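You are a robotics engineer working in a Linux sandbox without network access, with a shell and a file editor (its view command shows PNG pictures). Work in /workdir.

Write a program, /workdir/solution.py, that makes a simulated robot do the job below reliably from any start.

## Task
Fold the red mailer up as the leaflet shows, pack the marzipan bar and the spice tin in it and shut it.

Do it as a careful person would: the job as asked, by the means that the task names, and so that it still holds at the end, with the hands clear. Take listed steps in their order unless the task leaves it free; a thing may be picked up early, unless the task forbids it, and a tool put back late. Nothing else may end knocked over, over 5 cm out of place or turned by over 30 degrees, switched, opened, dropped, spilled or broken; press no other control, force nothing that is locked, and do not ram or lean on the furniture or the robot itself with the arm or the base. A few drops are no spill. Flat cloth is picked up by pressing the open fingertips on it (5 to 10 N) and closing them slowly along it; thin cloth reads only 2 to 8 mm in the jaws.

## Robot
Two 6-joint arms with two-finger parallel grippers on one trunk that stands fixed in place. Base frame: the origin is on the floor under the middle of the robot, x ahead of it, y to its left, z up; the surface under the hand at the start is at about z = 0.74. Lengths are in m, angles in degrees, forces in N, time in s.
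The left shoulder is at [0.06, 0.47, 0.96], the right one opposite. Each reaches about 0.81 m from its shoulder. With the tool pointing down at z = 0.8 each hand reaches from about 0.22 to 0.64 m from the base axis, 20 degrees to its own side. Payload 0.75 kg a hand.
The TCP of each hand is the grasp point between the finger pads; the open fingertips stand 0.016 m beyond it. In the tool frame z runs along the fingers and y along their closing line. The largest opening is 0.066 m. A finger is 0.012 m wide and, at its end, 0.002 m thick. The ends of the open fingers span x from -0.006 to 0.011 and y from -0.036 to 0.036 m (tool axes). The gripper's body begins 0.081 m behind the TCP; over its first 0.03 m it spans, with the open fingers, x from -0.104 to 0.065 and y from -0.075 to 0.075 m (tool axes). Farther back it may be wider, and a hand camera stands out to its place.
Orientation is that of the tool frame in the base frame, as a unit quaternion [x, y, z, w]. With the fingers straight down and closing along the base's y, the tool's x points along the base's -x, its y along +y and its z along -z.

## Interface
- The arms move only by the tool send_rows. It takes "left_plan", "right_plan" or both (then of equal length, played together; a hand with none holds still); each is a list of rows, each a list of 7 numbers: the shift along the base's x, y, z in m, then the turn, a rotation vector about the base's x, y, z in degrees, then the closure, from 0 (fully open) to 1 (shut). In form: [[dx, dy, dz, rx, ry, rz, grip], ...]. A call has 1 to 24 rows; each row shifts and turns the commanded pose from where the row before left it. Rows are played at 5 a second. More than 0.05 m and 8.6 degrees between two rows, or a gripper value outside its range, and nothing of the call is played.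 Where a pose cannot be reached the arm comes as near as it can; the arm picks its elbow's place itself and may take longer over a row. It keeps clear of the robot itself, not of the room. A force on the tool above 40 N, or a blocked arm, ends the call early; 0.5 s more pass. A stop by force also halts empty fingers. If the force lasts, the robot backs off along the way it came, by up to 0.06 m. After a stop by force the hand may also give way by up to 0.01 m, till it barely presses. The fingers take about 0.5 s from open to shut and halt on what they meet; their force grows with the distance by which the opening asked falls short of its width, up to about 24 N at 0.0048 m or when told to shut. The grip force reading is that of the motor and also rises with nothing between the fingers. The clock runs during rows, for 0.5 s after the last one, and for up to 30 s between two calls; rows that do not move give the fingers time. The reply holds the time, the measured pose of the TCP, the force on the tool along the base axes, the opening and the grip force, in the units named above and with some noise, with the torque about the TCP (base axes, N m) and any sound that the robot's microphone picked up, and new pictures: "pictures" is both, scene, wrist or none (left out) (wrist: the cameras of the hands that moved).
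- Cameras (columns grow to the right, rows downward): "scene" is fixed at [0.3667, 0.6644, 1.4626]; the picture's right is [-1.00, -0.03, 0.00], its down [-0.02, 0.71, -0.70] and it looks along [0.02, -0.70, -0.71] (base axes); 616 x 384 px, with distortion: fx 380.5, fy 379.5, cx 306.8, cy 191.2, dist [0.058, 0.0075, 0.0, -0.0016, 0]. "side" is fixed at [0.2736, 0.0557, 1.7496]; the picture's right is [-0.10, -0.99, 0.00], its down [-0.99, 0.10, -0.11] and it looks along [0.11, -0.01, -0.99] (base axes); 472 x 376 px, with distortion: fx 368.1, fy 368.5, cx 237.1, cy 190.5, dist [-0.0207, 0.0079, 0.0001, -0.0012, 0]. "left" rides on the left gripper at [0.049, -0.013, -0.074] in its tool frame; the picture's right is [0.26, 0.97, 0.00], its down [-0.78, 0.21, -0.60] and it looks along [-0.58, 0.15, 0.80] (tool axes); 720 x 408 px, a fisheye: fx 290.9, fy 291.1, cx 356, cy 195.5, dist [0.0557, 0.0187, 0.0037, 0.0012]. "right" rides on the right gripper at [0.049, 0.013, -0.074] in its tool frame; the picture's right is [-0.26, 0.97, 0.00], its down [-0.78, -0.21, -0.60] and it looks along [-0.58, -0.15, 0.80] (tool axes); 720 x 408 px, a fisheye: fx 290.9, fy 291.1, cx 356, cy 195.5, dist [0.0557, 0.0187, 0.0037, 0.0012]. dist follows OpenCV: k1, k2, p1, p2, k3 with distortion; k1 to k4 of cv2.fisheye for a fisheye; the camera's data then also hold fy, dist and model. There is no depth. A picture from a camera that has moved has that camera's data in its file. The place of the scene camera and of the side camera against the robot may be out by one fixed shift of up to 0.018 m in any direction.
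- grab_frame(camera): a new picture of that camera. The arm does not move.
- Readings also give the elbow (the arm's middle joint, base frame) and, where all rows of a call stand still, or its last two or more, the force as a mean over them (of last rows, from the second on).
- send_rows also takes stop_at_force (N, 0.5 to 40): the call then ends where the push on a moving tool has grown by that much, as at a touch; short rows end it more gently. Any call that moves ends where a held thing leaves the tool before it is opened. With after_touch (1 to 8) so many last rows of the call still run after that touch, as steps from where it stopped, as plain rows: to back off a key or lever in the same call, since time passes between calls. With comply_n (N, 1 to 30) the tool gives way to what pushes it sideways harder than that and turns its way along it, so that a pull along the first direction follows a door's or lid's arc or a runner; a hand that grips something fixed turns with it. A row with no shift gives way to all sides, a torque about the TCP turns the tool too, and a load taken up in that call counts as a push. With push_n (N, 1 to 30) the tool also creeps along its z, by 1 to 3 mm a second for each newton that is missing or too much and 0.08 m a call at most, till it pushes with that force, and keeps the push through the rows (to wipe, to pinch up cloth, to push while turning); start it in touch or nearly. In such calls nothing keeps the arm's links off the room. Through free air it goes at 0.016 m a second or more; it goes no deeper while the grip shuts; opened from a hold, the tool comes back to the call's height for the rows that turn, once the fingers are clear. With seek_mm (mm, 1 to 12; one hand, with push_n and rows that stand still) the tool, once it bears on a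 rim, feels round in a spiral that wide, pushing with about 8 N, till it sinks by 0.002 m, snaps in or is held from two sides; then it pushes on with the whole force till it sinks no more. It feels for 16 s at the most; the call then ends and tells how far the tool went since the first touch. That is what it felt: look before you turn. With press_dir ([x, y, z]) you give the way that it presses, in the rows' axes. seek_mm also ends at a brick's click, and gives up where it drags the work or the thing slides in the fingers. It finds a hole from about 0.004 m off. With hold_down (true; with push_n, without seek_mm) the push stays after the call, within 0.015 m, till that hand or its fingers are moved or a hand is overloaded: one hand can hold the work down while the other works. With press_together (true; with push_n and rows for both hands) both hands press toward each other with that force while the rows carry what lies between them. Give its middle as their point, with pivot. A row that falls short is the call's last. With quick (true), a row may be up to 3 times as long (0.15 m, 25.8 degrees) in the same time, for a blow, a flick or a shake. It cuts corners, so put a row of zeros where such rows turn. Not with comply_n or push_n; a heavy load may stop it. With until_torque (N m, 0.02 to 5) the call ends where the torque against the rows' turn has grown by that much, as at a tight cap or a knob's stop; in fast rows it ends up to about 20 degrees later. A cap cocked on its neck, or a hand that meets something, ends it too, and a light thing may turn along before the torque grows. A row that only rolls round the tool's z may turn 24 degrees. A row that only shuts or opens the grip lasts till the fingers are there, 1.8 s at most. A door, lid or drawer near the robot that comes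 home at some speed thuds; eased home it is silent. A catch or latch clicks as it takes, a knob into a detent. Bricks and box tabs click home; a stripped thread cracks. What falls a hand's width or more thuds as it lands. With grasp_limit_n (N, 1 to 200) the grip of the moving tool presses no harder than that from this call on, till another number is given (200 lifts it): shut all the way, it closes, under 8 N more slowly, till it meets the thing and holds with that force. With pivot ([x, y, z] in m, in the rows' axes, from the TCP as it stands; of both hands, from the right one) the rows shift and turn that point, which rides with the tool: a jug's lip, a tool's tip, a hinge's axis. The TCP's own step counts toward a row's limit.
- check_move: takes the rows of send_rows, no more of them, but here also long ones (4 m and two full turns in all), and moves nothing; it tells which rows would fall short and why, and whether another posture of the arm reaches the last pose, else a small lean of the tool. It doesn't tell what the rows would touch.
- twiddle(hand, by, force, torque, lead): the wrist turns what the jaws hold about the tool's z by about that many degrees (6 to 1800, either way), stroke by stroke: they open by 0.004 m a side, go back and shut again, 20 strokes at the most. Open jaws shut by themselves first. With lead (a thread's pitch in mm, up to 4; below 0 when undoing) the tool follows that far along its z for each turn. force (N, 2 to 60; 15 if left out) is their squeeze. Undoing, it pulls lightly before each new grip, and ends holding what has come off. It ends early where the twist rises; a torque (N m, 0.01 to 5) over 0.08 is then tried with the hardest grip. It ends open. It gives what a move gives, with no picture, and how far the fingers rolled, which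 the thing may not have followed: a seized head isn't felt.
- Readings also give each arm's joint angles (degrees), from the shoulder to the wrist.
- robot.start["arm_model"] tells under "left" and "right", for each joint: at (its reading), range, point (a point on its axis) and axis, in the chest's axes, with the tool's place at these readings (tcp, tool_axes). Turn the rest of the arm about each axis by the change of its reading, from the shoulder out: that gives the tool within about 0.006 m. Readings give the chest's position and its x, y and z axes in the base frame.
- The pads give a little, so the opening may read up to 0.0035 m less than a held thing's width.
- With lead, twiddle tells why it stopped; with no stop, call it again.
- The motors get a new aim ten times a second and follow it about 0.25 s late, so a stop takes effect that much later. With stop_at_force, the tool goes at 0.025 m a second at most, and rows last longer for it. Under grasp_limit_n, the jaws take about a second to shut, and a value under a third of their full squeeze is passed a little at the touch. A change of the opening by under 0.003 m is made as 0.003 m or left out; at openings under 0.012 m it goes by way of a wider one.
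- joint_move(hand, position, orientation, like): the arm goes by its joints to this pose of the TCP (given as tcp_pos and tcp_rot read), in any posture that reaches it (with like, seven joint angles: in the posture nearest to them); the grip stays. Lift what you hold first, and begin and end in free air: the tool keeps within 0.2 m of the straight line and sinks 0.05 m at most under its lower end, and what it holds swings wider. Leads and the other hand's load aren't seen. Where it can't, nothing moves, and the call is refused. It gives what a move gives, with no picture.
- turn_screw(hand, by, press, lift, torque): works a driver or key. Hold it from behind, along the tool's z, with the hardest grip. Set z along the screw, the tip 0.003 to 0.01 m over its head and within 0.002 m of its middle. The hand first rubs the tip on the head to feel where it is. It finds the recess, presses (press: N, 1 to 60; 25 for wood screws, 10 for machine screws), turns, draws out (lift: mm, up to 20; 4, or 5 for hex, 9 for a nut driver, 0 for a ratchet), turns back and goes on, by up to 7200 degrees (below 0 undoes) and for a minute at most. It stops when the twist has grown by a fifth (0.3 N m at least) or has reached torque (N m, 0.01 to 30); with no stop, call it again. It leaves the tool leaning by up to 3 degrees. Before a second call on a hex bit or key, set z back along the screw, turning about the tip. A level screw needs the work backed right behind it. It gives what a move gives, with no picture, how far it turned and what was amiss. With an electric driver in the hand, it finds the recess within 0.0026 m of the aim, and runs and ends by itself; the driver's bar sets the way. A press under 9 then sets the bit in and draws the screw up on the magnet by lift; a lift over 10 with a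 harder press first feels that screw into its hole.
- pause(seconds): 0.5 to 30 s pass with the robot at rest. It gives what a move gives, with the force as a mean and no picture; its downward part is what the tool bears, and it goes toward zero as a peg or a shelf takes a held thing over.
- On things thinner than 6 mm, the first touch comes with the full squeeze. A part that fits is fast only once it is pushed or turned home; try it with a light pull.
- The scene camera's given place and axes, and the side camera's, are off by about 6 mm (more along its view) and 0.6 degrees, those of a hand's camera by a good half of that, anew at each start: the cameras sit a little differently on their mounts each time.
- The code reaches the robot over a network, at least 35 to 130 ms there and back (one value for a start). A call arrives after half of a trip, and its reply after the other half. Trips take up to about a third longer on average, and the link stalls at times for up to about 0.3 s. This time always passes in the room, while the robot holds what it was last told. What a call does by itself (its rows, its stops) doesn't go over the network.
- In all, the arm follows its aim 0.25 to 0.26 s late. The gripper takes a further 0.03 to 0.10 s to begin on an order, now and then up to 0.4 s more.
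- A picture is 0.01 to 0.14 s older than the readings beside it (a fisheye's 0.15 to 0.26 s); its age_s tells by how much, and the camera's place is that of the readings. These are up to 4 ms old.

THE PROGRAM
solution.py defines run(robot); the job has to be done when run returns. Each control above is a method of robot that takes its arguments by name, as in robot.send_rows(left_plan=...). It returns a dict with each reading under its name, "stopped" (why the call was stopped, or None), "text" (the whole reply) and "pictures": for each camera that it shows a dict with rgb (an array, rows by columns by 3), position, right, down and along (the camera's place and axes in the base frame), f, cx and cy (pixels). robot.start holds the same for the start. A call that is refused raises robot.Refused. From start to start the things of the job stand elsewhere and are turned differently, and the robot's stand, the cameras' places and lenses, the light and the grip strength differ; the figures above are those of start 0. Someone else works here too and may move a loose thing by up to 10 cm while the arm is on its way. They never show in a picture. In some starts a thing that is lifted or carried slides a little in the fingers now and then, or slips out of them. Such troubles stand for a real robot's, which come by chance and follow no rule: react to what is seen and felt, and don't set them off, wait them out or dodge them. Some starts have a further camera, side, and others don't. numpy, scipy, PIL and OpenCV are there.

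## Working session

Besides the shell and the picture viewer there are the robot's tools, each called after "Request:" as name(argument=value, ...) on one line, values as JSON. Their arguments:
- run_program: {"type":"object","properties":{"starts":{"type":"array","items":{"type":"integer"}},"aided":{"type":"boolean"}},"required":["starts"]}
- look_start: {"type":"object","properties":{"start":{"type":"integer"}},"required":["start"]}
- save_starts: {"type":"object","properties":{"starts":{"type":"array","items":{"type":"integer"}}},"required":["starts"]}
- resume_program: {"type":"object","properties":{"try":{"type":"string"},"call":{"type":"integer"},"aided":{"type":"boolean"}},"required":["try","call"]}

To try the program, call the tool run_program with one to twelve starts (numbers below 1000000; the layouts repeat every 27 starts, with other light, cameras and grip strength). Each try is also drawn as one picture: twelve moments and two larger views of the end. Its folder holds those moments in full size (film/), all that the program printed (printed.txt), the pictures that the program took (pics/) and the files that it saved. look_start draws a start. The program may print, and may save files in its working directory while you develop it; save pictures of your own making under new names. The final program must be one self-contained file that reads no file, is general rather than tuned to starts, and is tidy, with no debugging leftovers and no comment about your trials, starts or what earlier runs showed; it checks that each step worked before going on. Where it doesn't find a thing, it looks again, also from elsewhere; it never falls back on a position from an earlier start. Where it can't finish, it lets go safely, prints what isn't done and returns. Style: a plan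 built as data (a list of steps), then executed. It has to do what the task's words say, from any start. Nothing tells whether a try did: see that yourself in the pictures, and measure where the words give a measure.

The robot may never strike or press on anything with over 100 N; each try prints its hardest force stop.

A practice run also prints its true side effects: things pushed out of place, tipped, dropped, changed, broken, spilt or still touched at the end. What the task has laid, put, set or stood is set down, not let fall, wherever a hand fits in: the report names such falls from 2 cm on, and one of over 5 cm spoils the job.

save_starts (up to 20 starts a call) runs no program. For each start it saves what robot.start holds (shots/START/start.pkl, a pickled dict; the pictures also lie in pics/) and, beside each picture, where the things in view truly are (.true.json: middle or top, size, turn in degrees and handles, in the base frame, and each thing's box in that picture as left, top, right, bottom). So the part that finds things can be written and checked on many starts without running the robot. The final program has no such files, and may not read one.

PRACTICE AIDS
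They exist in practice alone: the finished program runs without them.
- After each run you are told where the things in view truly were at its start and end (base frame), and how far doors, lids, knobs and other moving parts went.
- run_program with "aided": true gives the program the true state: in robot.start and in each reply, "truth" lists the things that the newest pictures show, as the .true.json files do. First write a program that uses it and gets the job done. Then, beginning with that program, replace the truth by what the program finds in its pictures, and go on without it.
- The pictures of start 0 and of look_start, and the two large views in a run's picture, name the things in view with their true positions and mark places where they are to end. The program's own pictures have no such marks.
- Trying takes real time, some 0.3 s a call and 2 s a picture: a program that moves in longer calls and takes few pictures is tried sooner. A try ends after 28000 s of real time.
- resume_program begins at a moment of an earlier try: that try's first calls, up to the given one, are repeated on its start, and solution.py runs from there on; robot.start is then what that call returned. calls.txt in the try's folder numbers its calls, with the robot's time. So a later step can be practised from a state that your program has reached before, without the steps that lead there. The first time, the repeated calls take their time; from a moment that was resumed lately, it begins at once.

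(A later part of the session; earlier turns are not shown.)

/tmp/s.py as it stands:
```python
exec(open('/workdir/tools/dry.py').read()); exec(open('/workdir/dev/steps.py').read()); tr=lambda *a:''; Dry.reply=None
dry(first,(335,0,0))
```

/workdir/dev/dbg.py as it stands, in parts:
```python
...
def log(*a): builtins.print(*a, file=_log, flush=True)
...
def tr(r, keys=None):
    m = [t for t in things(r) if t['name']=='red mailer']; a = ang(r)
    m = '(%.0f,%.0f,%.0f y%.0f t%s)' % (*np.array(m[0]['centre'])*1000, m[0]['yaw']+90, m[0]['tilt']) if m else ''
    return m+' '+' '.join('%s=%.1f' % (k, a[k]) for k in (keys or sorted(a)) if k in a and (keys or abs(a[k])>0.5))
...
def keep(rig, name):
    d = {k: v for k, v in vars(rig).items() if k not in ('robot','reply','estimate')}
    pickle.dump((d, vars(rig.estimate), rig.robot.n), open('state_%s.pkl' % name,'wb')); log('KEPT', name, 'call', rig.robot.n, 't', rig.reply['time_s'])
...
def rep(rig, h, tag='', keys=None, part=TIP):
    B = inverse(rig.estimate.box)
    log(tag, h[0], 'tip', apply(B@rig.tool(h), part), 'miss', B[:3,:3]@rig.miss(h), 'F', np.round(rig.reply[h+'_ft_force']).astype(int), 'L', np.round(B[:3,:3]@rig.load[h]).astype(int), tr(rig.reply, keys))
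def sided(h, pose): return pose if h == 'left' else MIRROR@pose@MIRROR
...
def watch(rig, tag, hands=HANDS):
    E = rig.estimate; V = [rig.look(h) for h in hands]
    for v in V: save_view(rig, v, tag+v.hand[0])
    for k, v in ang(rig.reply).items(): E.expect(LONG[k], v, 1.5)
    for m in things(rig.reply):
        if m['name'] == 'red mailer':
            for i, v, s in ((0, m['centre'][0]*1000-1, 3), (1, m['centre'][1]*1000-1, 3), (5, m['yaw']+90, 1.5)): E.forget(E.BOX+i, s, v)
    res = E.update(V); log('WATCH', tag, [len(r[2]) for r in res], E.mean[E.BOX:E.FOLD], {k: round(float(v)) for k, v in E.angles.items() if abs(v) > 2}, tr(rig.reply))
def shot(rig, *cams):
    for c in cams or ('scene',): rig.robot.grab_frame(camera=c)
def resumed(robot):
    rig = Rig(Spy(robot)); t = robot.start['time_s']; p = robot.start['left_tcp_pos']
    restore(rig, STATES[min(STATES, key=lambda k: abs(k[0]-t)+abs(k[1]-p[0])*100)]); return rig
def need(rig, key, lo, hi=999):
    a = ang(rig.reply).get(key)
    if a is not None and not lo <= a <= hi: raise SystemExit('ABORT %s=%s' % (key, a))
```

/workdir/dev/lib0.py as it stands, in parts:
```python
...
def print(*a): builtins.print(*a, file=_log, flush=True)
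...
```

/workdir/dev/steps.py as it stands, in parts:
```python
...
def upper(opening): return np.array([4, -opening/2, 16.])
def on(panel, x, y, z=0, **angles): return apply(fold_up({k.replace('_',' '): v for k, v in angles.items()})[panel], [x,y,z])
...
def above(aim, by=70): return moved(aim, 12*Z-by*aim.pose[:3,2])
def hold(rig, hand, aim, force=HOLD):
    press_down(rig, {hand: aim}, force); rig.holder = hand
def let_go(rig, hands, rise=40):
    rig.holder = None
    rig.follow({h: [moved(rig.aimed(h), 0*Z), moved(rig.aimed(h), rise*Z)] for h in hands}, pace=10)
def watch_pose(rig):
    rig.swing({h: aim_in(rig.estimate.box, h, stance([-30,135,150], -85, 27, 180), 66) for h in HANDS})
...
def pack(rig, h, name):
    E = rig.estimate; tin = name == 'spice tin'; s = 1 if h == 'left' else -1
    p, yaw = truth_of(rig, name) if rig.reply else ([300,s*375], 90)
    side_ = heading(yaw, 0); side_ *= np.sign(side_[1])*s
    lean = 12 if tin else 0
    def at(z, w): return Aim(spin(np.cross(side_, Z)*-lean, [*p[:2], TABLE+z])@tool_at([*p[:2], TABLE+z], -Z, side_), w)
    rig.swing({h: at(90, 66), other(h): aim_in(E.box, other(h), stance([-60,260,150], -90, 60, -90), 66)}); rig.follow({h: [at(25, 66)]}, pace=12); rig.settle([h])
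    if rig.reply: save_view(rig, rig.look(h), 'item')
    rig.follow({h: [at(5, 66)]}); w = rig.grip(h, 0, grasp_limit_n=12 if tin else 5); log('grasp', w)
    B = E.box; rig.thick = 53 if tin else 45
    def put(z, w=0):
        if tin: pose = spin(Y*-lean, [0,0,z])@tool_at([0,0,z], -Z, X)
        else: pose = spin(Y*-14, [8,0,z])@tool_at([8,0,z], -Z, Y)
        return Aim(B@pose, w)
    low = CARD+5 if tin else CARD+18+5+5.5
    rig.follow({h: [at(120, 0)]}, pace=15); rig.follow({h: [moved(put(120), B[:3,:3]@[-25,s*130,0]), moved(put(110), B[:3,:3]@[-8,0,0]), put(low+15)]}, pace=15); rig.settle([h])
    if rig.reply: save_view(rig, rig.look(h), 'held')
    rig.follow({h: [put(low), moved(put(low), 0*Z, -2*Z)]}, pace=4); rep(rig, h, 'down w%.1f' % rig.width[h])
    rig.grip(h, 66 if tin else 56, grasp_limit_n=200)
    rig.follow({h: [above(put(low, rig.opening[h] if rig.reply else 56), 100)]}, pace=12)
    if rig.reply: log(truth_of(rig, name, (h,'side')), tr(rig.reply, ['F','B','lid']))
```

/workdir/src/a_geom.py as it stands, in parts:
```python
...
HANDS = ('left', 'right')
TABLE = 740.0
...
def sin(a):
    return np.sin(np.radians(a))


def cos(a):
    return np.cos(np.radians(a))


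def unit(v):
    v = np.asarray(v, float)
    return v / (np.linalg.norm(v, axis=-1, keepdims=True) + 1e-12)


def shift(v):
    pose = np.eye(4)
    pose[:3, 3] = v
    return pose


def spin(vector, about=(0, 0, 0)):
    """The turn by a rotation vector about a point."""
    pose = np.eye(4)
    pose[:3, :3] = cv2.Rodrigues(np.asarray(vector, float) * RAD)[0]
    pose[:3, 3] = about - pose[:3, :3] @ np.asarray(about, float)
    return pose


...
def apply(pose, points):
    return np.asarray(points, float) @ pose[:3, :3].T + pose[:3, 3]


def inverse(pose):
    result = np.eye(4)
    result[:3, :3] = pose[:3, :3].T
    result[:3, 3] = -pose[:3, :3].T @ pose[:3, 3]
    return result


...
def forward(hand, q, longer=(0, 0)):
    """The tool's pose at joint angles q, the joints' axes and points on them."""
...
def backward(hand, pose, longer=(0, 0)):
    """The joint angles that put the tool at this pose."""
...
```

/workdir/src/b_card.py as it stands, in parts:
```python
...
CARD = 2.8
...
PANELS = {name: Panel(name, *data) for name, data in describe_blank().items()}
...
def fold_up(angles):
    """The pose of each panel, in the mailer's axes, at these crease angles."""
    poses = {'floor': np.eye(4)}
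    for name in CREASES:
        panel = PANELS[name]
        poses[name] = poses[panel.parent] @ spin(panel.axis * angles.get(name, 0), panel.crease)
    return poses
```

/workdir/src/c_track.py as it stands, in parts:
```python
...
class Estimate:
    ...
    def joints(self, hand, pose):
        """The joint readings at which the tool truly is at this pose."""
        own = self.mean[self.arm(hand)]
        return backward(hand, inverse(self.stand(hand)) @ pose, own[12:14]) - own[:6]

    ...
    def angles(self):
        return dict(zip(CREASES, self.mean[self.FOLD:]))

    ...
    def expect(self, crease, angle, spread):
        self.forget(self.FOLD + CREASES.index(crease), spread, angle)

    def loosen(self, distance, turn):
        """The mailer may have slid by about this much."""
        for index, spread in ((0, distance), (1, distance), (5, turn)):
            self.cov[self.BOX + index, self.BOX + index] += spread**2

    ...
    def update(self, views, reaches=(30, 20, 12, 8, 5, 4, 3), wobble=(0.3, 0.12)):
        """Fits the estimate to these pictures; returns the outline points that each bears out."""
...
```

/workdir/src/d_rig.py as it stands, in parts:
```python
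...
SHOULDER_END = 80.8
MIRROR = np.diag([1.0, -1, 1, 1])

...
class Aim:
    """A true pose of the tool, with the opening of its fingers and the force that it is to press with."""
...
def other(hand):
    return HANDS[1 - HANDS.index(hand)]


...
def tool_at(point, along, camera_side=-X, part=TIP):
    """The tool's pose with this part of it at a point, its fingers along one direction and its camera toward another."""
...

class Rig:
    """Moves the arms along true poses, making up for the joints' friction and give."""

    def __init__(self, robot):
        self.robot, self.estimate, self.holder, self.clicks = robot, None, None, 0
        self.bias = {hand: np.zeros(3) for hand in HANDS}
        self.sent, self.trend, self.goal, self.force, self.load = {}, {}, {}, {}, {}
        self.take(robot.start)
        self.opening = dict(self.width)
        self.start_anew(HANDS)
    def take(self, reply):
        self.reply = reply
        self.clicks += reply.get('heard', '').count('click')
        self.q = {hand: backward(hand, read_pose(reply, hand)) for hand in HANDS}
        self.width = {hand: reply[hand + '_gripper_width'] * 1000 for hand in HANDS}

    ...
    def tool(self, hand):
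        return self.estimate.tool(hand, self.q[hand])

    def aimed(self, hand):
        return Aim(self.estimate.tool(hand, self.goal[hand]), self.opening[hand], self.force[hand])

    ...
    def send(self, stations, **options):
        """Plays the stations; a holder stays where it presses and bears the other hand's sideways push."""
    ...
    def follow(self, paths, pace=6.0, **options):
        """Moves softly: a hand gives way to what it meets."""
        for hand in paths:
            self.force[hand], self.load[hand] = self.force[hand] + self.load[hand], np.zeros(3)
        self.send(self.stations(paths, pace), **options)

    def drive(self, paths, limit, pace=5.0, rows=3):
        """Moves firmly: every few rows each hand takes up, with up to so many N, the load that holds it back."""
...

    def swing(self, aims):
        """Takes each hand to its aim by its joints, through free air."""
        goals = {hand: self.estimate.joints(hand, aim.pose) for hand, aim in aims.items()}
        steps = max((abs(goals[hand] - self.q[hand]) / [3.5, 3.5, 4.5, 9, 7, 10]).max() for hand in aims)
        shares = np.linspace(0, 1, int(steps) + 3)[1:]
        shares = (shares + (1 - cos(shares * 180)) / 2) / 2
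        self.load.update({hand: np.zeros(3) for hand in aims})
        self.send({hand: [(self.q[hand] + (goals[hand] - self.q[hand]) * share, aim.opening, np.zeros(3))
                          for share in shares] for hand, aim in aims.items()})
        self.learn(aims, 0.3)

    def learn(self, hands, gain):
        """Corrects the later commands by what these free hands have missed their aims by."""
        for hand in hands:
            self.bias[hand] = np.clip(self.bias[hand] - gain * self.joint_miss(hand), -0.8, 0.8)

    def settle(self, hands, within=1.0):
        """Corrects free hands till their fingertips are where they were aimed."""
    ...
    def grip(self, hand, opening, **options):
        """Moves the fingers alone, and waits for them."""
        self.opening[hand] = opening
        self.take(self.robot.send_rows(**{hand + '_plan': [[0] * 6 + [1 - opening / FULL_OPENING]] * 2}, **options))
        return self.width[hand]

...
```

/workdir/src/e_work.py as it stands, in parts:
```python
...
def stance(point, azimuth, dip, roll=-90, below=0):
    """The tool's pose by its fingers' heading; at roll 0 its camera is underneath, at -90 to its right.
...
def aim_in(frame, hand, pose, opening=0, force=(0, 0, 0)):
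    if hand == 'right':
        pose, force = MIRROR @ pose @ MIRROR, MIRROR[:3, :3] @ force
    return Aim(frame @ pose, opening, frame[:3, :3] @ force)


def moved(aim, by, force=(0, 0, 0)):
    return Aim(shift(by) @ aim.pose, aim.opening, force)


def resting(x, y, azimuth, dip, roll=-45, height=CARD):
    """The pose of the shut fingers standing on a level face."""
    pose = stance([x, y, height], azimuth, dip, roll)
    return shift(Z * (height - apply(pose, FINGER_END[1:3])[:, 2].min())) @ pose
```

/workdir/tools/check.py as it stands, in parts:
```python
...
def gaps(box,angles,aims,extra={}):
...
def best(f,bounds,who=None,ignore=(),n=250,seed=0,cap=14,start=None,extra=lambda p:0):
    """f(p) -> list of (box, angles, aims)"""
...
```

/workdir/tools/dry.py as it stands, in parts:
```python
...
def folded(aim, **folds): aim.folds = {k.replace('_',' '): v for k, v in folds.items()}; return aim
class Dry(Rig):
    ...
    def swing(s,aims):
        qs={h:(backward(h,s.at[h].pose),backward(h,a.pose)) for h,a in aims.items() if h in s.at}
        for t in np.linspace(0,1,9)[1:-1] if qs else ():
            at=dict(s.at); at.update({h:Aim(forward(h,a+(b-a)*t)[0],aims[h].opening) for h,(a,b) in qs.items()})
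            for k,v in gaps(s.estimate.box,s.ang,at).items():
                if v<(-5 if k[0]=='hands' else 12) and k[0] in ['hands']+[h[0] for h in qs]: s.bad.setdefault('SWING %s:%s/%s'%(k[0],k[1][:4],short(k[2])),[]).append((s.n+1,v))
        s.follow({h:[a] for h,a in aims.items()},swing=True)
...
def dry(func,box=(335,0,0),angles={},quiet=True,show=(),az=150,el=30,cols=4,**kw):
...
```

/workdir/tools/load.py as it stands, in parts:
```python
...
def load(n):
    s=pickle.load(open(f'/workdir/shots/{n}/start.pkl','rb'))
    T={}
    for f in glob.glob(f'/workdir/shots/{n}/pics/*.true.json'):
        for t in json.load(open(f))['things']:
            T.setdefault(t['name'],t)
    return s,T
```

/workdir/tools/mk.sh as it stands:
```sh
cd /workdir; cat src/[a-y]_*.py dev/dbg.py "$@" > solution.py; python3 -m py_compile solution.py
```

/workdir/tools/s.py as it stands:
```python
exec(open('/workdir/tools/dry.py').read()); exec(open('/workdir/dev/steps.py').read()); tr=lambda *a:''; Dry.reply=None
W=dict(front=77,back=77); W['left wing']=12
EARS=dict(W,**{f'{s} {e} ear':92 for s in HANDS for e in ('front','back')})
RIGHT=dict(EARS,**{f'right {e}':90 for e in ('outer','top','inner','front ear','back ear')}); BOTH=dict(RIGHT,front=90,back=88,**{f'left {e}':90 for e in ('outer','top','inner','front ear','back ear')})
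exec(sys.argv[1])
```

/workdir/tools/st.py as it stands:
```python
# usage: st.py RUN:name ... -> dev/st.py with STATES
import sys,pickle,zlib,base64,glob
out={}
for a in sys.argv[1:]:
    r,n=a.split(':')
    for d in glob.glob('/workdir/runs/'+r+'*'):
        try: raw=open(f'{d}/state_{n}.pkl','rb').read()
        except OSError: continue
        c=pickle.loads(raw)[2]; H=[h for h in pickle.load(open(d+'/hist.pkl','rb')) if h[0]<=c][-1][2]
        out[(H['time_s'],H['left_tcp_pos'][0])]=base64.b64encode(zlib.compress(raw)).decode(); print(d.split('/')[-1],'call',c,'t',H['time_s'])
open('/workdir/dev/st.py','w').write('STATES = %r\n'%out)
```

```bash
cd /workdir
cat >> dev/steps.py <<'E'

RIM = 66.3
def wing(rig, h, top=156, SP=(-28,-100,-70,36,-90), roll=90, dip=14):
    E = rig.estimate; B = E.box; L = lambda *a: aim_in(B, h, *a); own = h+' wing'; keys = ['B','lid',h[0].upper()+'w']; back = E.angles['back']
    spot = aim_in(B, other(h), resting(*SP, height=RIM-0.5))
    def at(psi, lid, az, d=40, off=1.5, r=64):
        p = on('left wing', 119.7+r, 87+d, -off, back=back, lid=lid, left_wing=psi)
        return folded(L(stance(p, az, dip, roll)), **{own: psi, 'lid': lid})
    start = at(0, -3, -108, 40, 22)
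    rig.swing({other(h): moved(spot, [0,0,60]), h: moved(above(start, 70), 30*Z)}); hold(rig, other(h), spot, 13); rep(rig, other(h), 'hold', keys)
    rig.follow({h: [above(start, 50), start]}, pace=12)
    K = [(5,2,-108),(25,10,-104),(55,10,-98),(90,3,-90),(120,-4,-80),(140,-7,-74),(top,-7,-70)]
    for k in K+K[-1:]:
        rig.drive({h: [at(*k)]}, 7, pace=7); rep(rig,h,'wing %d' % k[0],keys)
    rig.take(rig.robot.pause(seconds=6))
    out = at(72,0,-90); out.folds[own] = 92
    rig.follow({h: [at(*K[4]), at(*K[3]), out, above(out, 60)]}, pace=10); rep(rig,h,'rest',keys)
    let_go(rig, [other(h)], 50); E.expect(own, 92, 6); E.expect('lid', 0, 4); E.loosen(2,1)
def tuck(rig, h, lean=42, y=25, most=92, SP=(-25,95,-90,40,-90), flip=1):
    E = rig.estimate; B = E.box; L = lambda *a: aim_in(B, h, *a); keys = ['B','lid','tuck','Lw','Rw']; back = E.angles['back']; lid0 = E.angles['lid']
    spot = aim_in(B, other(h), resting(*SP, height=RIM))
    def at(theta, w, out=0, lid=0):
        T = fold_up(dict(back=back, lid=lid, tuck=theta))['tuck']
        pose = tool_at([229+27, y, CARD/2], [-cos(lean), -sin(lean), 0], flip*X)
        return folded(L(T@pose@shift(-out*Z), w), tuck=theta, lid=lid)
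    t0 = E.angles['tuck']
    rig.swing({other(h): moved(spot, [0,0,50]), h: at(t0, 60, 75, lid0)}); hold(rig, other(h), spot, 12); rep(rig, other(h), 'hold', keys)
    rig.follow({h: [at(t0, 60, 0, lid0)]}, pace=10); rig.settle([h]); rig.grip(h, 0); rep(rig,h,'pinch w%.1f' % rig.width[h],keys)
    for theta in (15,30,45,60,75,most):
        rig.follow({h: [at(theta, 0)]}, pace=5); rep(rig,h,'tuck %d' % theta,keys)
    rig.take(rig.robot.pause(seconds=3))
    rig.follow({h: [at(70, 0), at(48, 0)]}, pace=6); rig.grip(h, 50)
    rig.follow({h: [at(48, 50, 70)]}, pace=10); rep(rig,h,'rest',keys); E.expect('tuck', 46, 6); E.expect('lid', 0, 4)
def shut(rig, h, y=20, flip=1, leans=(52,25)):
    E = rig.estimate; B = E.box; L = lambda *a: aim_in(B, h, *a); keys = ['B','lid','tuck','Lw','Rw']; back = E.angles['back']
    def at(lid, theta, r=83, s=37, off=0, turn=0, w=None):
        A = dict(back=back, lid=lid, tuck=theta); a, b = on('lid', 119.7+r, y, 0, **A), on('tuck', 229+s, y, 0, **A)
        across = apply(spin(Y*turn), unit(a-b)); into = np.cross(across, -Y); into *= np.sign(-into[2]); lean = np.interp(lid, (0,55), leans)
        along = into*cos(lean)-Y*sin(lean); width = w or np.linalg.norm(a-b)
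        pose = tool_at(a-across*width/2-into*(off+5*sin(lean)), along, flip*(-Y*cos(lean)-into*sin(lean)))
        return folded(L(pose, min(66, width)), lid=lid, tuck=theta)
    l0, t0 = E.angles['lid'], E.angles['tuck']
    rig.follow({h: [moved(rig.aimed(h), 40*Z)]}, pace=12) if h in getattr(rig, 'at', HANDS) else None
    rig.swing({h: at(l0, t0, off=50, w=66)}); rig.follow({h: [at(l0, t0, off=6, w=66)]}, pace=10); rig.settle([h]); rep(rig,h,'near',keys)
    for k in ((l0+8,t0+2),(25,55),(38,70),(47,90),(52,108),(56,114),(62,114),(67,110)):
        rig.drive({h: [at(*k)]}, 8, pace=5); rep(rig,h,str(k),keys)
    shot(rig)
    for k in ((71,105,83,37,0,14,66),(80,98,83,37,0,26,66),(90,90,83,37,0,36,66)):
        rig.drive({h: [at(*k)]}, 10, pace=4); rep(rig,h,str(k[:2]),keys)
    last = at(*k); rig.follow({h: [moved(last, 0*Z, -8*Z)]*2}); rig.take(rig.robot.pause(seconds=8)); rep(rig,h,'pressed',keys)
    rig.follow({h: [last, moved(last, 60*Z)]}, pace=8); rep(rig,h,'rest',keys)
    let_go(rig, [other(h)], 60); E.expect('lid', 90, 3); E.expect('tuck', 90, 3); E.loosen(2,1)
def finish(rig, **kw):
    tuck(rig, 'right', **kw); shut(rig, 'right')
E
cat >> tools/s.py <<'E'
E
python3 - <<'E'
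s=open('/workdir/tools/s.py').read()
s=s.replace("exec(sys.argv[1])","TRAY=dict(BOTH,front=89,back=89,lid=-1,**{'left top':81,'right top':81,'left inner':98,'right inner':98}); WINGS=dict(TRAY,**{'left wing':94,'right wing':94})\nexec(sys.argv[1])")
open('/workdir/tools/s.py','w').write(s)
E
python3 tools/s.py "
dry(wing,(420,0,0),TRAY,h='left',show=(1,9,11,13,15,18,22,24),az=170,el=35)
print(); dry(wing,(420,0,0),TRAY,h='left',roll=-90)"
```

```text
r:bend 12..12 1-24
r:rail/front -1..2 3-23
l:fing/Lwi -0..0 11/5/2
r:d405/lid -1..4 12/25/10-14/90/3 20/90/3
r:d405/tuck 3..3 12/25/10-13/55/10

r:bend 12..12 1-24
r:rail/front -1..2 3-23
l:fing/Lwi -1..-0 11/5/2
r:d405/lid -1..4 12/25/10-14/90/3 20/90/3
r:d405/tuck 3..3 12/25/10-13/55/10
```

View /workdir/out/a.png

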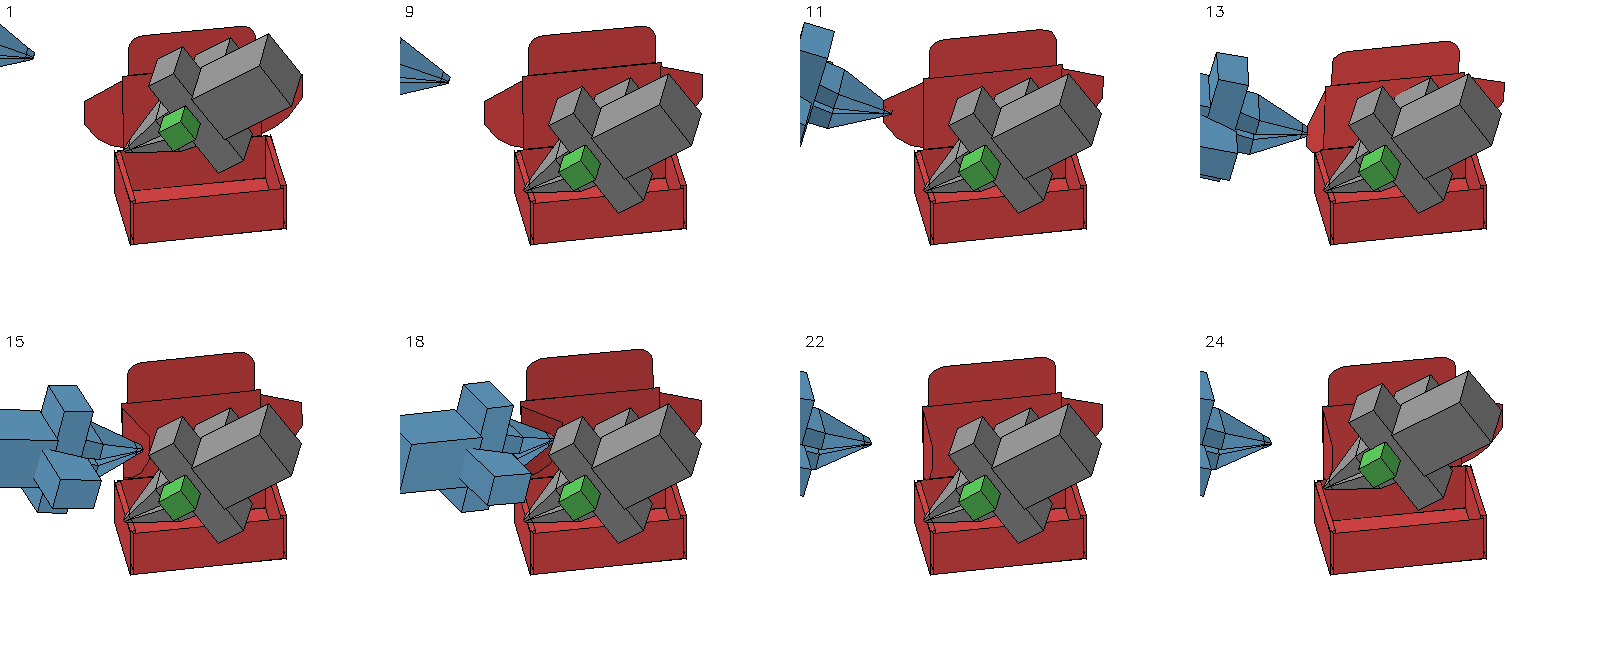

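```bash
cd /workdir && cat > /tmp/t1.py <<'E'
r=dry(wing,(420,0,0),TRAY,h='left')
M=[r.moments[i-1] for i in (12,13,15,18)]
def f(p):
    out=[]
    for yaw in (-4,4):
        B=shift([420,0,TABLE])@spin(Z*yaw); B0=M[0][0]
        for m in M[::(1 if yaw<0 else 3)]:
            out.append((B,m[1],{'left':Aim(B@inverse(B0)@m[2]['left'].pose,0),'right':aim_in(B,'right',resting(p[0],-98,p[1],p[2],p[3],height=66))},'right'))
    return out
for seed in (0,1):
    p=best(f,[(-38,-15),(-90,-20),(33,60),(-180,180)],ignore=('left top','left inner','left outer','left front ear'),n=120,seed=seed,cap=25)
E
time python3 tools/s.py "exec(open('/tmp/t1.py').read())" | tail -2;  python3 tools/s.py "dry(finish,(420,0,0),WINGS,show=(1,10,13,17,20,23,26,29,31,33,36,38),az=120,el=20); print(); dry(finish,(420,0,0),WINGS,flip=-1)"
```

```text
[-30, -80, 44, 66] 3.2 11.2 (5, ('hands', '', ''))
[-26, -85, 43, 74] 3.4 9.5 (5, ('hands', '', ''))
r:fing/tuck -1..-1 10-18/48/0
r:bend 5..15 13/45/0-14/60/0 18/48/0-21 29/56/114 32/71/105-33/80/98
r:roll4 -178..176 14/60/0-18/48/0
r:fing/Rwi -0..-0 16/92/0
r:reach 589..636 22/0/46-24/8/48
r:shoulder 75..87 22/0/46-24/8/48
r:roll6 -175..179 29/56/114 32/71/105-33/80/98

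r:fing/tuck -1..-1 10-18/48/0
r:bend 4..15 13/45/0-14/60/0 18/48/0-21 29/56/114 32/71/105-33/80/98
r:roll4 -179..176 14/60/0-18/48/0
r:roll6 -175..180 20/48/0-21 29/56/114 32/71/105-33/80/98
r:reach 589..636 22/0/46-24/8/48
r:shoulder 75..87 22/0/46-24/8/48
real	0m59.376s
user	0m59.220s
sys	0m0.067s
```

View /workdir/out/a.png

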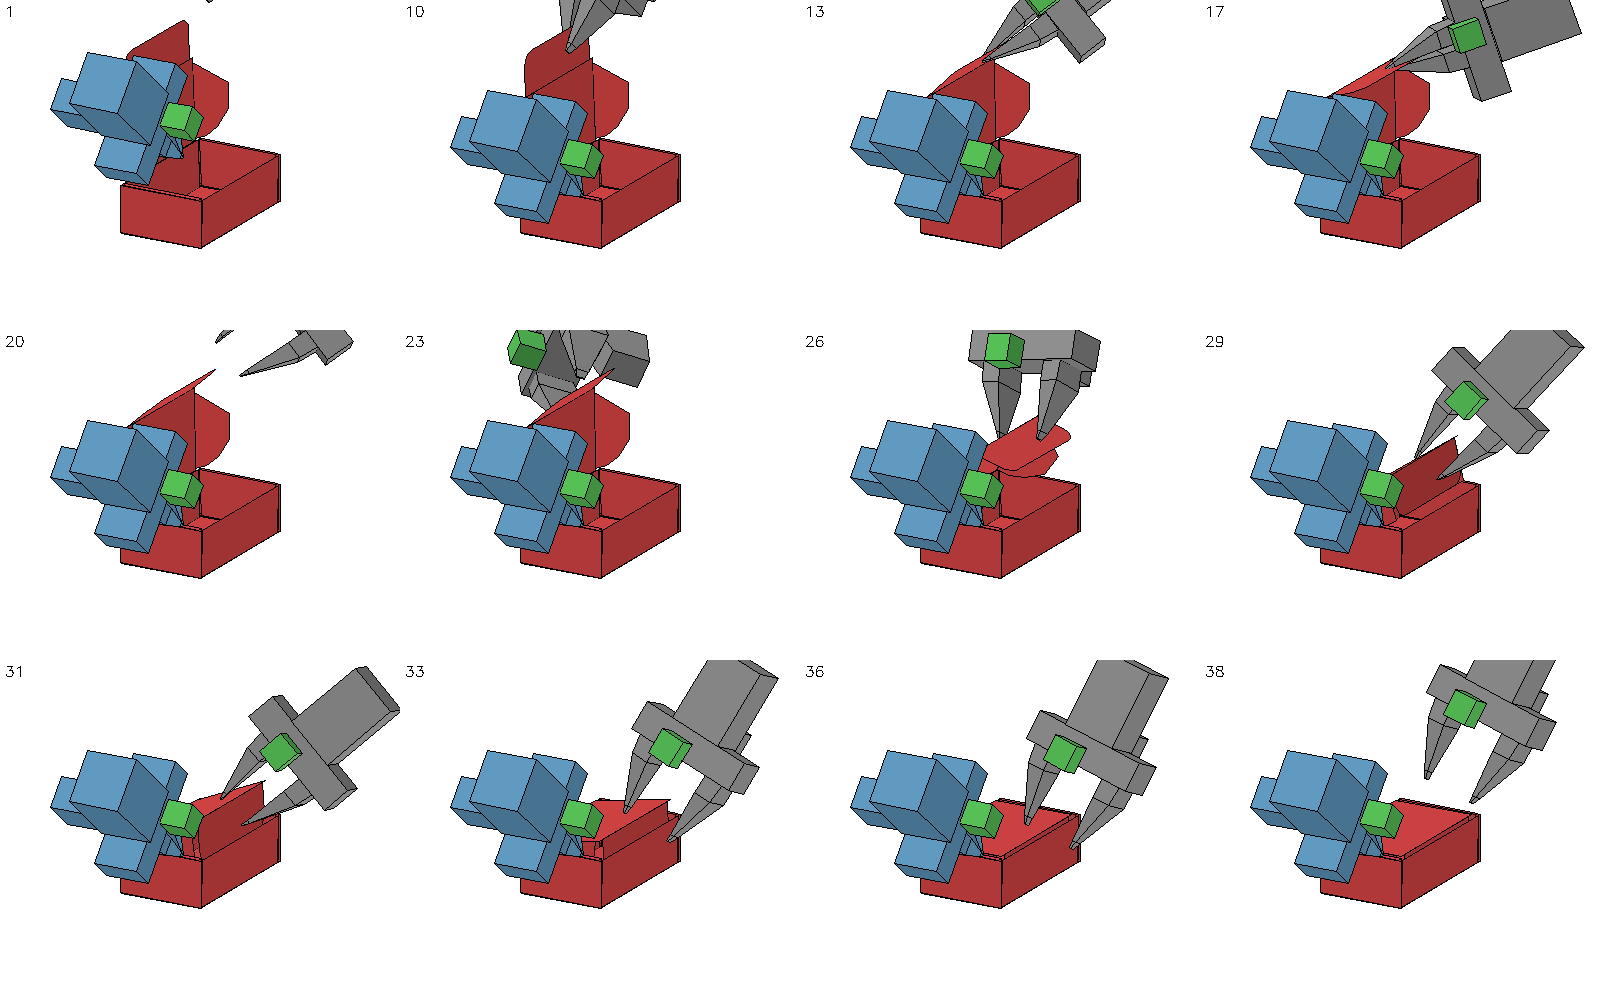

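```bash
cd /workdir && sed -i 's/SP=(-28,-100,-70,36,-90), roll=90/SP=(-30,-98,-80,43,66), roll=90/; s/def tuck(rig, h, lean=42, y=25,/def tuck(rig, h, lean=20, y=48,/; s/def shut(rig, h, y=20, flip=1, leans=(52,25))/def shut(rig, h, y=45, flip=1, leans=(62,56))/' dev/steps.py && cat > /tmp/t1.py <<'E'
def js(r,h): print(' | '.join('%d: %s'%(i+1,' '.join('%d'%v for v in backward(h,m[2][h].pose)[3:])) for i,m in enumerate(r.moments) if h in m[2] and (i==0 or m[2][h] is not r.moments[i-1][2].get(h))))
dry(wing,(420,0,0),TRAY,h='left')
for flip in (1,-1):
    print('tuck',flip); js(dry(tuck,(420,0,0),WINGS,h='right',flip=flip),'right')
    print('shut',flip); js(dry(lambda r:(r.follow({'left':[aim_in(r.estimate.box,'left',resting(-25,95,-90,40,-90,height=RIM))]}),shut(r,'right',flip=flip)),(420,0,0),dict(WINGS,tuck=46)),'right')
E
python3 tools/s.py "exec(open('/tmp/t1.py').read())"
```

```text
l:fing/Lwi -0..0 11/5/2
tuck 1
r:reach 590..593 1/0/-1-9/0/-1
r:fing/tuck -1..-1 10-18/48/0
r:roll6 -180..180 13/45/0-14/60/0 18/48/0-20/48/0
1: 17 92 129 | 9: 16 80 127 | 10: 16 80 127 | 11: 6 56 128 | 12: -10 37 139 | 13: -47 25 171 | 14: -96 29 -143 | 15: -121 45 -121 | 16: -134 66 -113 | 17: -115 39 -126 | 18: -57 24 -178 | 19: -57 24 -178 | 20: -53 29 178
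shut 1
r:reach 594..594 2/-1/46
r:shoulder 77..77 2/-1/46
2: 78 90 147 | 3: 79 86 134 | 4: 76 81 123 | 5: 73 67 99 | 6: 78 51 74 | 7: 96 37 40 | 8: 123 33 2 | 9: 137 35 -16 | 10: 148 39 -30 | 11: 151 41 -35 | 12: 138 37 -14 | 13: 129 36 0 | 14: 123 37 7 | 15: 123 37 7 | 17: 123 37 7 | 18: 112 32 21
tuck -1
r:reach 589..598 1/0/-1-9/0/-1
r:fing/tuck -1..-1 10-18/48/0
1: 17 95 -49 | 9: 16 82 -51 | 10: 16 82 -51 | 11: 5 57 -50 | 12: -10 38 -39 | 13: -46 26 -8 | 14: -94 30 35 | 15: -119 45 57 | 16: -133 66 65 | 17: -113 39 52 | 18: -56 25 0 | 19: -56 25 0 | 20: -53 30 -1
shut -1
r:reach 594..601 2/-1/46-3/-1/46
r:shoulder 77..81 2/-1/46-3/-1/46
r:roll6 -179..180 8/52/108-9/56/114 12/71/105-18
2: 78 91 -27 | 3: 78 86 -43 | 4: 76 81 -55 | 5: 73 67 -78 | 6: 77 51 -103 | 7: 95 36 -137 | 8: 122 32 -176 | 9: 138 34 163 | 10: 149 38 149 | 11: 153 40 143 | 12: 139 36 166 | 13: 129 35 -179 | 14: 123 36 -170 | 15: 123 36 -170 | 17: 123 36 -170 | 18: 111 31 -156
```

```bash
cd /workdir && sed -i 's/def tuck(rig, h, lean=20, y=48, most=92, SP=(-25,95,-90,40,-90), flip=1)/def tuck(rig, h, lean=21, y=57, most=92, SP=(-25,95,-90,40,-90), flip=-1)/; s/h: at(t0, 60, 75, lid0)/h: at(t0, 60, 55, lid0)/; s/rig.swing({h: at(l0, t0, off=50, w=66)})/rig.swing({h: above(at(l0, t0, off=8, w=66), 75)})/' dev/steps.py && python3 tools/s.py "
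def allof(r):
    watch_pose(r); wing(r,'left'); watch_pose(r); wing(r,'right'); watch_pose(r); finish(r); watch_pose(r)
dry(allof,(426,0,0),TRAY)"
```

```text
SWING r:d405/tuck -1..10 2 26
SWING r:rail/lid 3..11 2 26
SWING r:rail/tuck 5..11 2 26
SWING r:rail/Rwi 3..5 2 26
l:fing/Lwi -0..0 12/5/2
SWING r:tip-/Lwi 9..9 26
SWING l:fing/Lwi -1..11 27 51
SWING l:base/Lwi -1..11 27 51
SWING l:d405/tuck -1..11 27 51
SWING l:rail/lid 3..12 27 51
SWING l:rail/tuck 3..11 27 51
SWING l:rail/Lwi -1..8 27 51
r:fing/Rwi -0..0 37/5/2
SWING l:tip+/Rwi 9..9 51
SWING l:tip-/Lwi 10..10 51
SWING r:tip-/tuck 5..10 52/0/0 73
SWING r:fing/tuck -1..12 52/0/0 73
r:fing/tuck -1..-1 61-69/48/0
SWING r:tip+/tuck 10..12 73
SWING r:tip+/lid -1..9 73
SWING r:tip+/Rwi -1..10 73
SWING r:fing/lid -1..4 73
SWING r:fing/Rwi -1..2 73
```

```bash
cd /workdir && python3 - <<'E'
s=open('src/d_rig.py').read()
s=s.replace('''class Rig:
''','''def hand_balls(pose, opening):
    """The centres and radii of balls that cover a hand."""
    balls = [(0, y, -100, 38) for y in (-52, 0, 52)] + [(48, 0, -87, 34), (-75, 0, -112, 43), (0, 0, -175, 52)]
    balls += [(x, side * (opening / 2 + y), z, radius) for side in (1, -1)
              for x, y, z, radius in ((3, 2, 10, 8), (1, 6, -10, 14), (0, 11, -32, 22), (-2, 15, -60, 30))]
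    balls = np.array(balls)
    return apply(pose, balls[:, :3]), balls[:, 3]


def room_around(balls, others, panels):
    """A hand's distance from the table and what lies on it, the robot's deck, the easel, the other hand, the mailer."""
    (centres, radii), (x, _, z) = balls, balls[0].T
    return np.array([(gap - radii).min() for gap in (
        z - TABLE - 20, np.maximum(x - DECK[0], z - DECK[2]), EASEL + 0.3 * (z - TABLE) - x,
        (np.linalg.norm(centres[:, None] - others[0], axis=2) - others[1]).min(1),
        np.min([(centres @ normals.T - limits).max(1) for normals, limits in panels], 0))])


class Rig:
''')
s=s.replace("MIRROR = np.diag","DECK = np.array([203.0, 0, 832])  # the upper front edge of what the arms stand on\nEASEL = 630.0\nMIRROR = np.diag")
a=s.index("    def swing("); b=s.index("    def learn(")
s=s[:a]+'''    def routes(self, aims):
        """For each hand the joint angles along its way to its aim, bowed up and outward as far as is needed."""
        shares = np.linspace(0, 1, 13)
        ways = {hand: np.linspace(self.q[hand], self.estimate.joints(hand, aims[hand].pose) if hand in aims
                                  else self.q[hand], len(shares)) for hand in HANDS}
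        panels = []
        for name, pose in fold_up(self.estimate.angles).items():
            pose = self.estimate.box @ pose
            normals = PANELS[name].normals @ pose[:3, :3].T
            panels.append((normals, PANELS[name].limits + normals @ pose[:3, 3]))

        def balls(hand, way):
            opening = aims[hand].opening if hand in aims else self.opening[hand]
            return [hand_balls(self.estimate.tool(hand, q), opening) for q in way]

        for hand in aims:
            others, tried = balls(other(hand), ways[other(hand)]), []
            for up, out in ((0, 0), (1, 0), (0, 1), (1, 1), (2, 0), (0, 2), (2, 1), (1, 2), (2, 2), (3, 1), (3, 3)):
                bow = np.array([out * (7 if hand == 'left' else -7), -7 * up, 2 * up, 0, 0, 0])
                way = ways[hand] + sin(shares * 180)[:, None].clip(0)**0.7 * bow
                room = np.array([room_around(*pair, panels) for pair in zip(balls(hand, way), others)])
                wanted = np.minimum(room[0] + 40 * shares[:, None], room[-1] + 40 * shares[::-1, None]).clip(None, 18)
                tried.append(((wanted - room).max(), len(tried), way))
                if tried[-1][0] < 3:
                    break
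            ways[hand] = min(tried)[2]
        return {hand: ways[hand] for hand in aims}

    def swing(self, aims):
        """Takes each hand to its aim by its joints, through free air."""
        ways = self.routes(aims)
        legs = np.max([(abs(np.diff(way, axis=0)) / [3.5, 3.5, 4.5, 9, 7, 10]).max(1) for way in ways.values()], 0)
        clock = np.r_[0, np.cumsum(legs + 1e-6)]
        shares = np.linspace(0, 1, int(clock[-1]) + 3)[1:]
        times = (shares + (1 - cos(shares * 180)) / 2) / 2 * clock[-1]
        self.load.update({hand: np.zeros(3) for hand in aims})
        self.send({hand: [(np.array([np.interp(time, clock, joint) for joint in way.T]), aims[hand].opening, 0 * Z)
                          for time in times] for hand, way in ways.items()})
        self.learn(aims, 0.3)

'''+s[b:]
open('src/d_rig.py','w').write(s)
s=open('tools/dry.py').read()
a=s.index("        qs={h:"); b=s.index("            for k,v in gaps(s.estimate.box,s.ang,at)")
s=s[:a]+'''        s.q={h:backward(h,s.at[h].pose if h in s.at else aims[h].pose if h in aims else sided(h,tool_at([300,400,1000],-Z))) for h in HANDS}; s.opening={h:s.at[h].opening if h in s.at else 0 for h in HANDS}
        qs={h:w for h,w in s.routes(aims).items() if h in s.at}
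        for t in range(1,12) if qs else ():
            at=dict(s.at); at.update({h:Aim(forward(h,w[t])[0],aims[h].opening) for h,w in qs.items()})
'''+s[b:]
open('tools/dry.py','w').write(s)
s=open('dev/steps.py').read()
s=s.replace("    rig.follow({h: [moved(rig.aimed(h), 40*Z)]}, pace=12) if h in getattr(rig, 'at', HANDS) else None\n","")
s=s.replace("rig.opening[h] if rig.reply else 56","66 if tin else 56")
open('dev/steps.py','w').write(s)
E
time python3 tools/s.py "
def allof(r):
    watch_pose(r); wing(r,'left'); watch_pose(r); wing(r,'right'); watch_pose(r); finish(r); watch_pose(r)
dry(allof,(426,0,0),TRAY)"
```

```text
l:fing/Lwi -0..0 12/5/2
SWING r:fing/tuck 12..12 26
r:fing/Rwi -0..0 37/5/2
SWING l:fing/tuck 12..12 51
r:fing/tuck -1..-1 61-69/48/0
real	0m8.423s
user	0m8.279s
sys	0m0.122s
```

```bash
cd /workdir && cat > dev/x4.py <<'E'
def run(robot):
    rig = resumed(robot)
    for h in HANDS:
        wing(rig, h); watch_pose(rig); watch(rig, 'wing'+h); keep(rig, 'wing'+h)
    need(rig, 'Lw', 80); need(rig, 'Rw', 80)
    tuck(rig, 'right'); keep(rig, 'tuck'); shut(rig, 'right'); watch_pose(rig); watch(rig, 'shut'); keep(rig, 'shut')
    for i in range(2): rig.take(rig.robot.pause(seconds=30)); log(tr(rig.reply)); shot(rig, 'scene')
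E
python3 tools/st.py 046_start5:packed; bash tools/mk.sh dev/st.py dev/steps.py dev/x4.py
```

```text
046_start5 call 475 t 831.2
```

Request:
resume_program(try="046_start5", call=475, aided=true)

```text
start 5: the program ran to its end; ended at 1080 s after 99 calls; force stops 0; side effects: none; picture: runs/047_start5/film.png
truly, at the start (base frame, m): red mailer middle [0.318, -0.026, 0.741], turned -97.0 degrees; marzipan bar middle [0.429, 0.366, 0.749], turned -18.0 degrees; red mailer inside top [0.322, -0.026, 0.743], turned -97.0 degrees; spice tin middle [0.493, -0.297, 0.749], turned 163.0 degrees; red mailer left wall top middle [0.337, 0.138, 0.741], turned to 0.0 degrees (shut 90.0, open 0.0); red mailer left outer wall middle [0.333, 0.103, 0.741], turned to -0.0 degrees (shut 90.0, open 0.0); red mailer left inner wall middle [0.341, 0.172, 0.741], turned to 0.0 degrees (shut 90.0, open 0.0); red mailer left front ear middle [0.246, 0.104, 0.741], turned to -0.0 degrees (shut 90.0, open 0.0); red mailer left back ear middle [0.418, 0.083, 0.741], turned to 0.0 degrees (shut 90.0, open 0.0); red mailer front wall middle [0.231, -0.015, 0.741], turned to 0.0 degrees (shut 90.0, open 0.0); red mailer back wall middle [0.405, -0.036, 0.741], turned to -0.0 degrees (shut 90.0, open 0.0); red mailer left lid wing middle [0.504, 0.063, 0.741], turned to 0.0 degrees (shut 90.0, open 0.0); red mailer right outer wall middle [0.302, -0.155, 0.741], turned to -0.0 degrees (shut 90.0, open 0.0); red mailer right wall top middle [0.298, -0.189, 0.741], turned to 0.0 degrees (shut 90.0, open 0.0); red mailer right inner wall middle [0.294, -0.223, 0.741], turned to 0.0 degrees (shut 90.0, open 0.0); red mailer right back ear middle [0.389, -0.155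, 0.741], turned to 0.0 degrees (shut 90.0, open 0.0)
truly, at the end (base frame, m): red mailer middle [0.423, 0.0, 0.741], turned -89.0 degrees; marzipan bar middle [0.428, 0.004, 0.77], turned -90.0 degrees; spice tin middle [0.422, -0.001, 0.752], turned -1.0 degrees; red mailer right wall top middle [0.424, -0.095, 0.804], turned to 94.6 degrees (shut 90.0, open 0.0); red mailer left wall top middle [0.422, 0.095, 0.804], turned to 93.8 degrees (shut 90.0, open 0.0); red mailer right outer wall middle [0.424, -0.098, 0.773], turned to 89.6 degrees (shut 90.0, open 0.0); red mailer right lid wing middle [0.425, -0.085, 0.779], turned to 94.1 degrees (shut 90.0, open 0.0); red mailer left outer wall middle [0.422, 0.099, 0.773], turned to 89.6 degrees (shut 90.0, open 0.0); red mailer left lid wing middle [0.423, 0.085, 0.779], turned to 94.4 degrees (shut 90.0, open 0.0); red mailer right inner wall middle [0.424, -0.091, 0.773], turned to 84.9 degrees (shut 90.0, open 0.0); red mailer left inner wall middle [0.422, 0.092, 0.773], turned to 85.8 degrees (shut 90.0, open 0.0); red mailer lid middle [0.424, 0.0, 0.802], turned to 91.4 degrees (shut 90.0, open 0.0); red mailer front wall middle [0.366, -0.001, 0.773], turned to 89.3 degrees (shut 90.0, open 0.0); red mailer tuck flap middle [0.369, 0.0, 0.772], turned to 88.2 degrees (shut 90.0, open 0.0); red mailer back wall middle [0.479, 0.001, 0.773], turned to 91.0 degrees (shut 90.0, open 0.0); leaflet middle [0.758, 0.044, 0.873], turned -96.0 degrees
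truly, parts that move: red mailer left wall top turns from 90 (shut) to 0 (open) degrees: 0 at the start, 0 to 110.9 on the way, 93.8 at the end; red mailer left outer wall turns from 90 (shut) to 0 (open) degrees: -0 at the start, -0 to 90.4 on the way, 89.6 at the end; red mailer left inner wall turns from 90 (shut) to 0 (open) degrees: 0 at the start, 0 to 110.9 on the way, 85.8 at the end; red mailer left front ear turns from 90 (shut) to 0 (open) degrees: -0 at the start, -0 to 100.1 on the way, 90 at the end; red mailer left back ear turns from 90 (shut) to 0 (open) degrees: 0 at the start, 0 to 97.1 on the way, 90 at the end; red mailer front wall turns from 90 (shut) to 0 (open) degrees: 0 at the start, 0 to 89.6 on the way, 89.3 at the end; red mailer back wall turns from 90 (shut) to 0 (open) degrees: -0 at the start, -0 to 91.2 on the way, 91 at the end; red mailer left lid wing turns from 90 (shut) to 0 (open) degrees: 0 at the start, 0 to 160.1 on the way, 94.4 at the end
```

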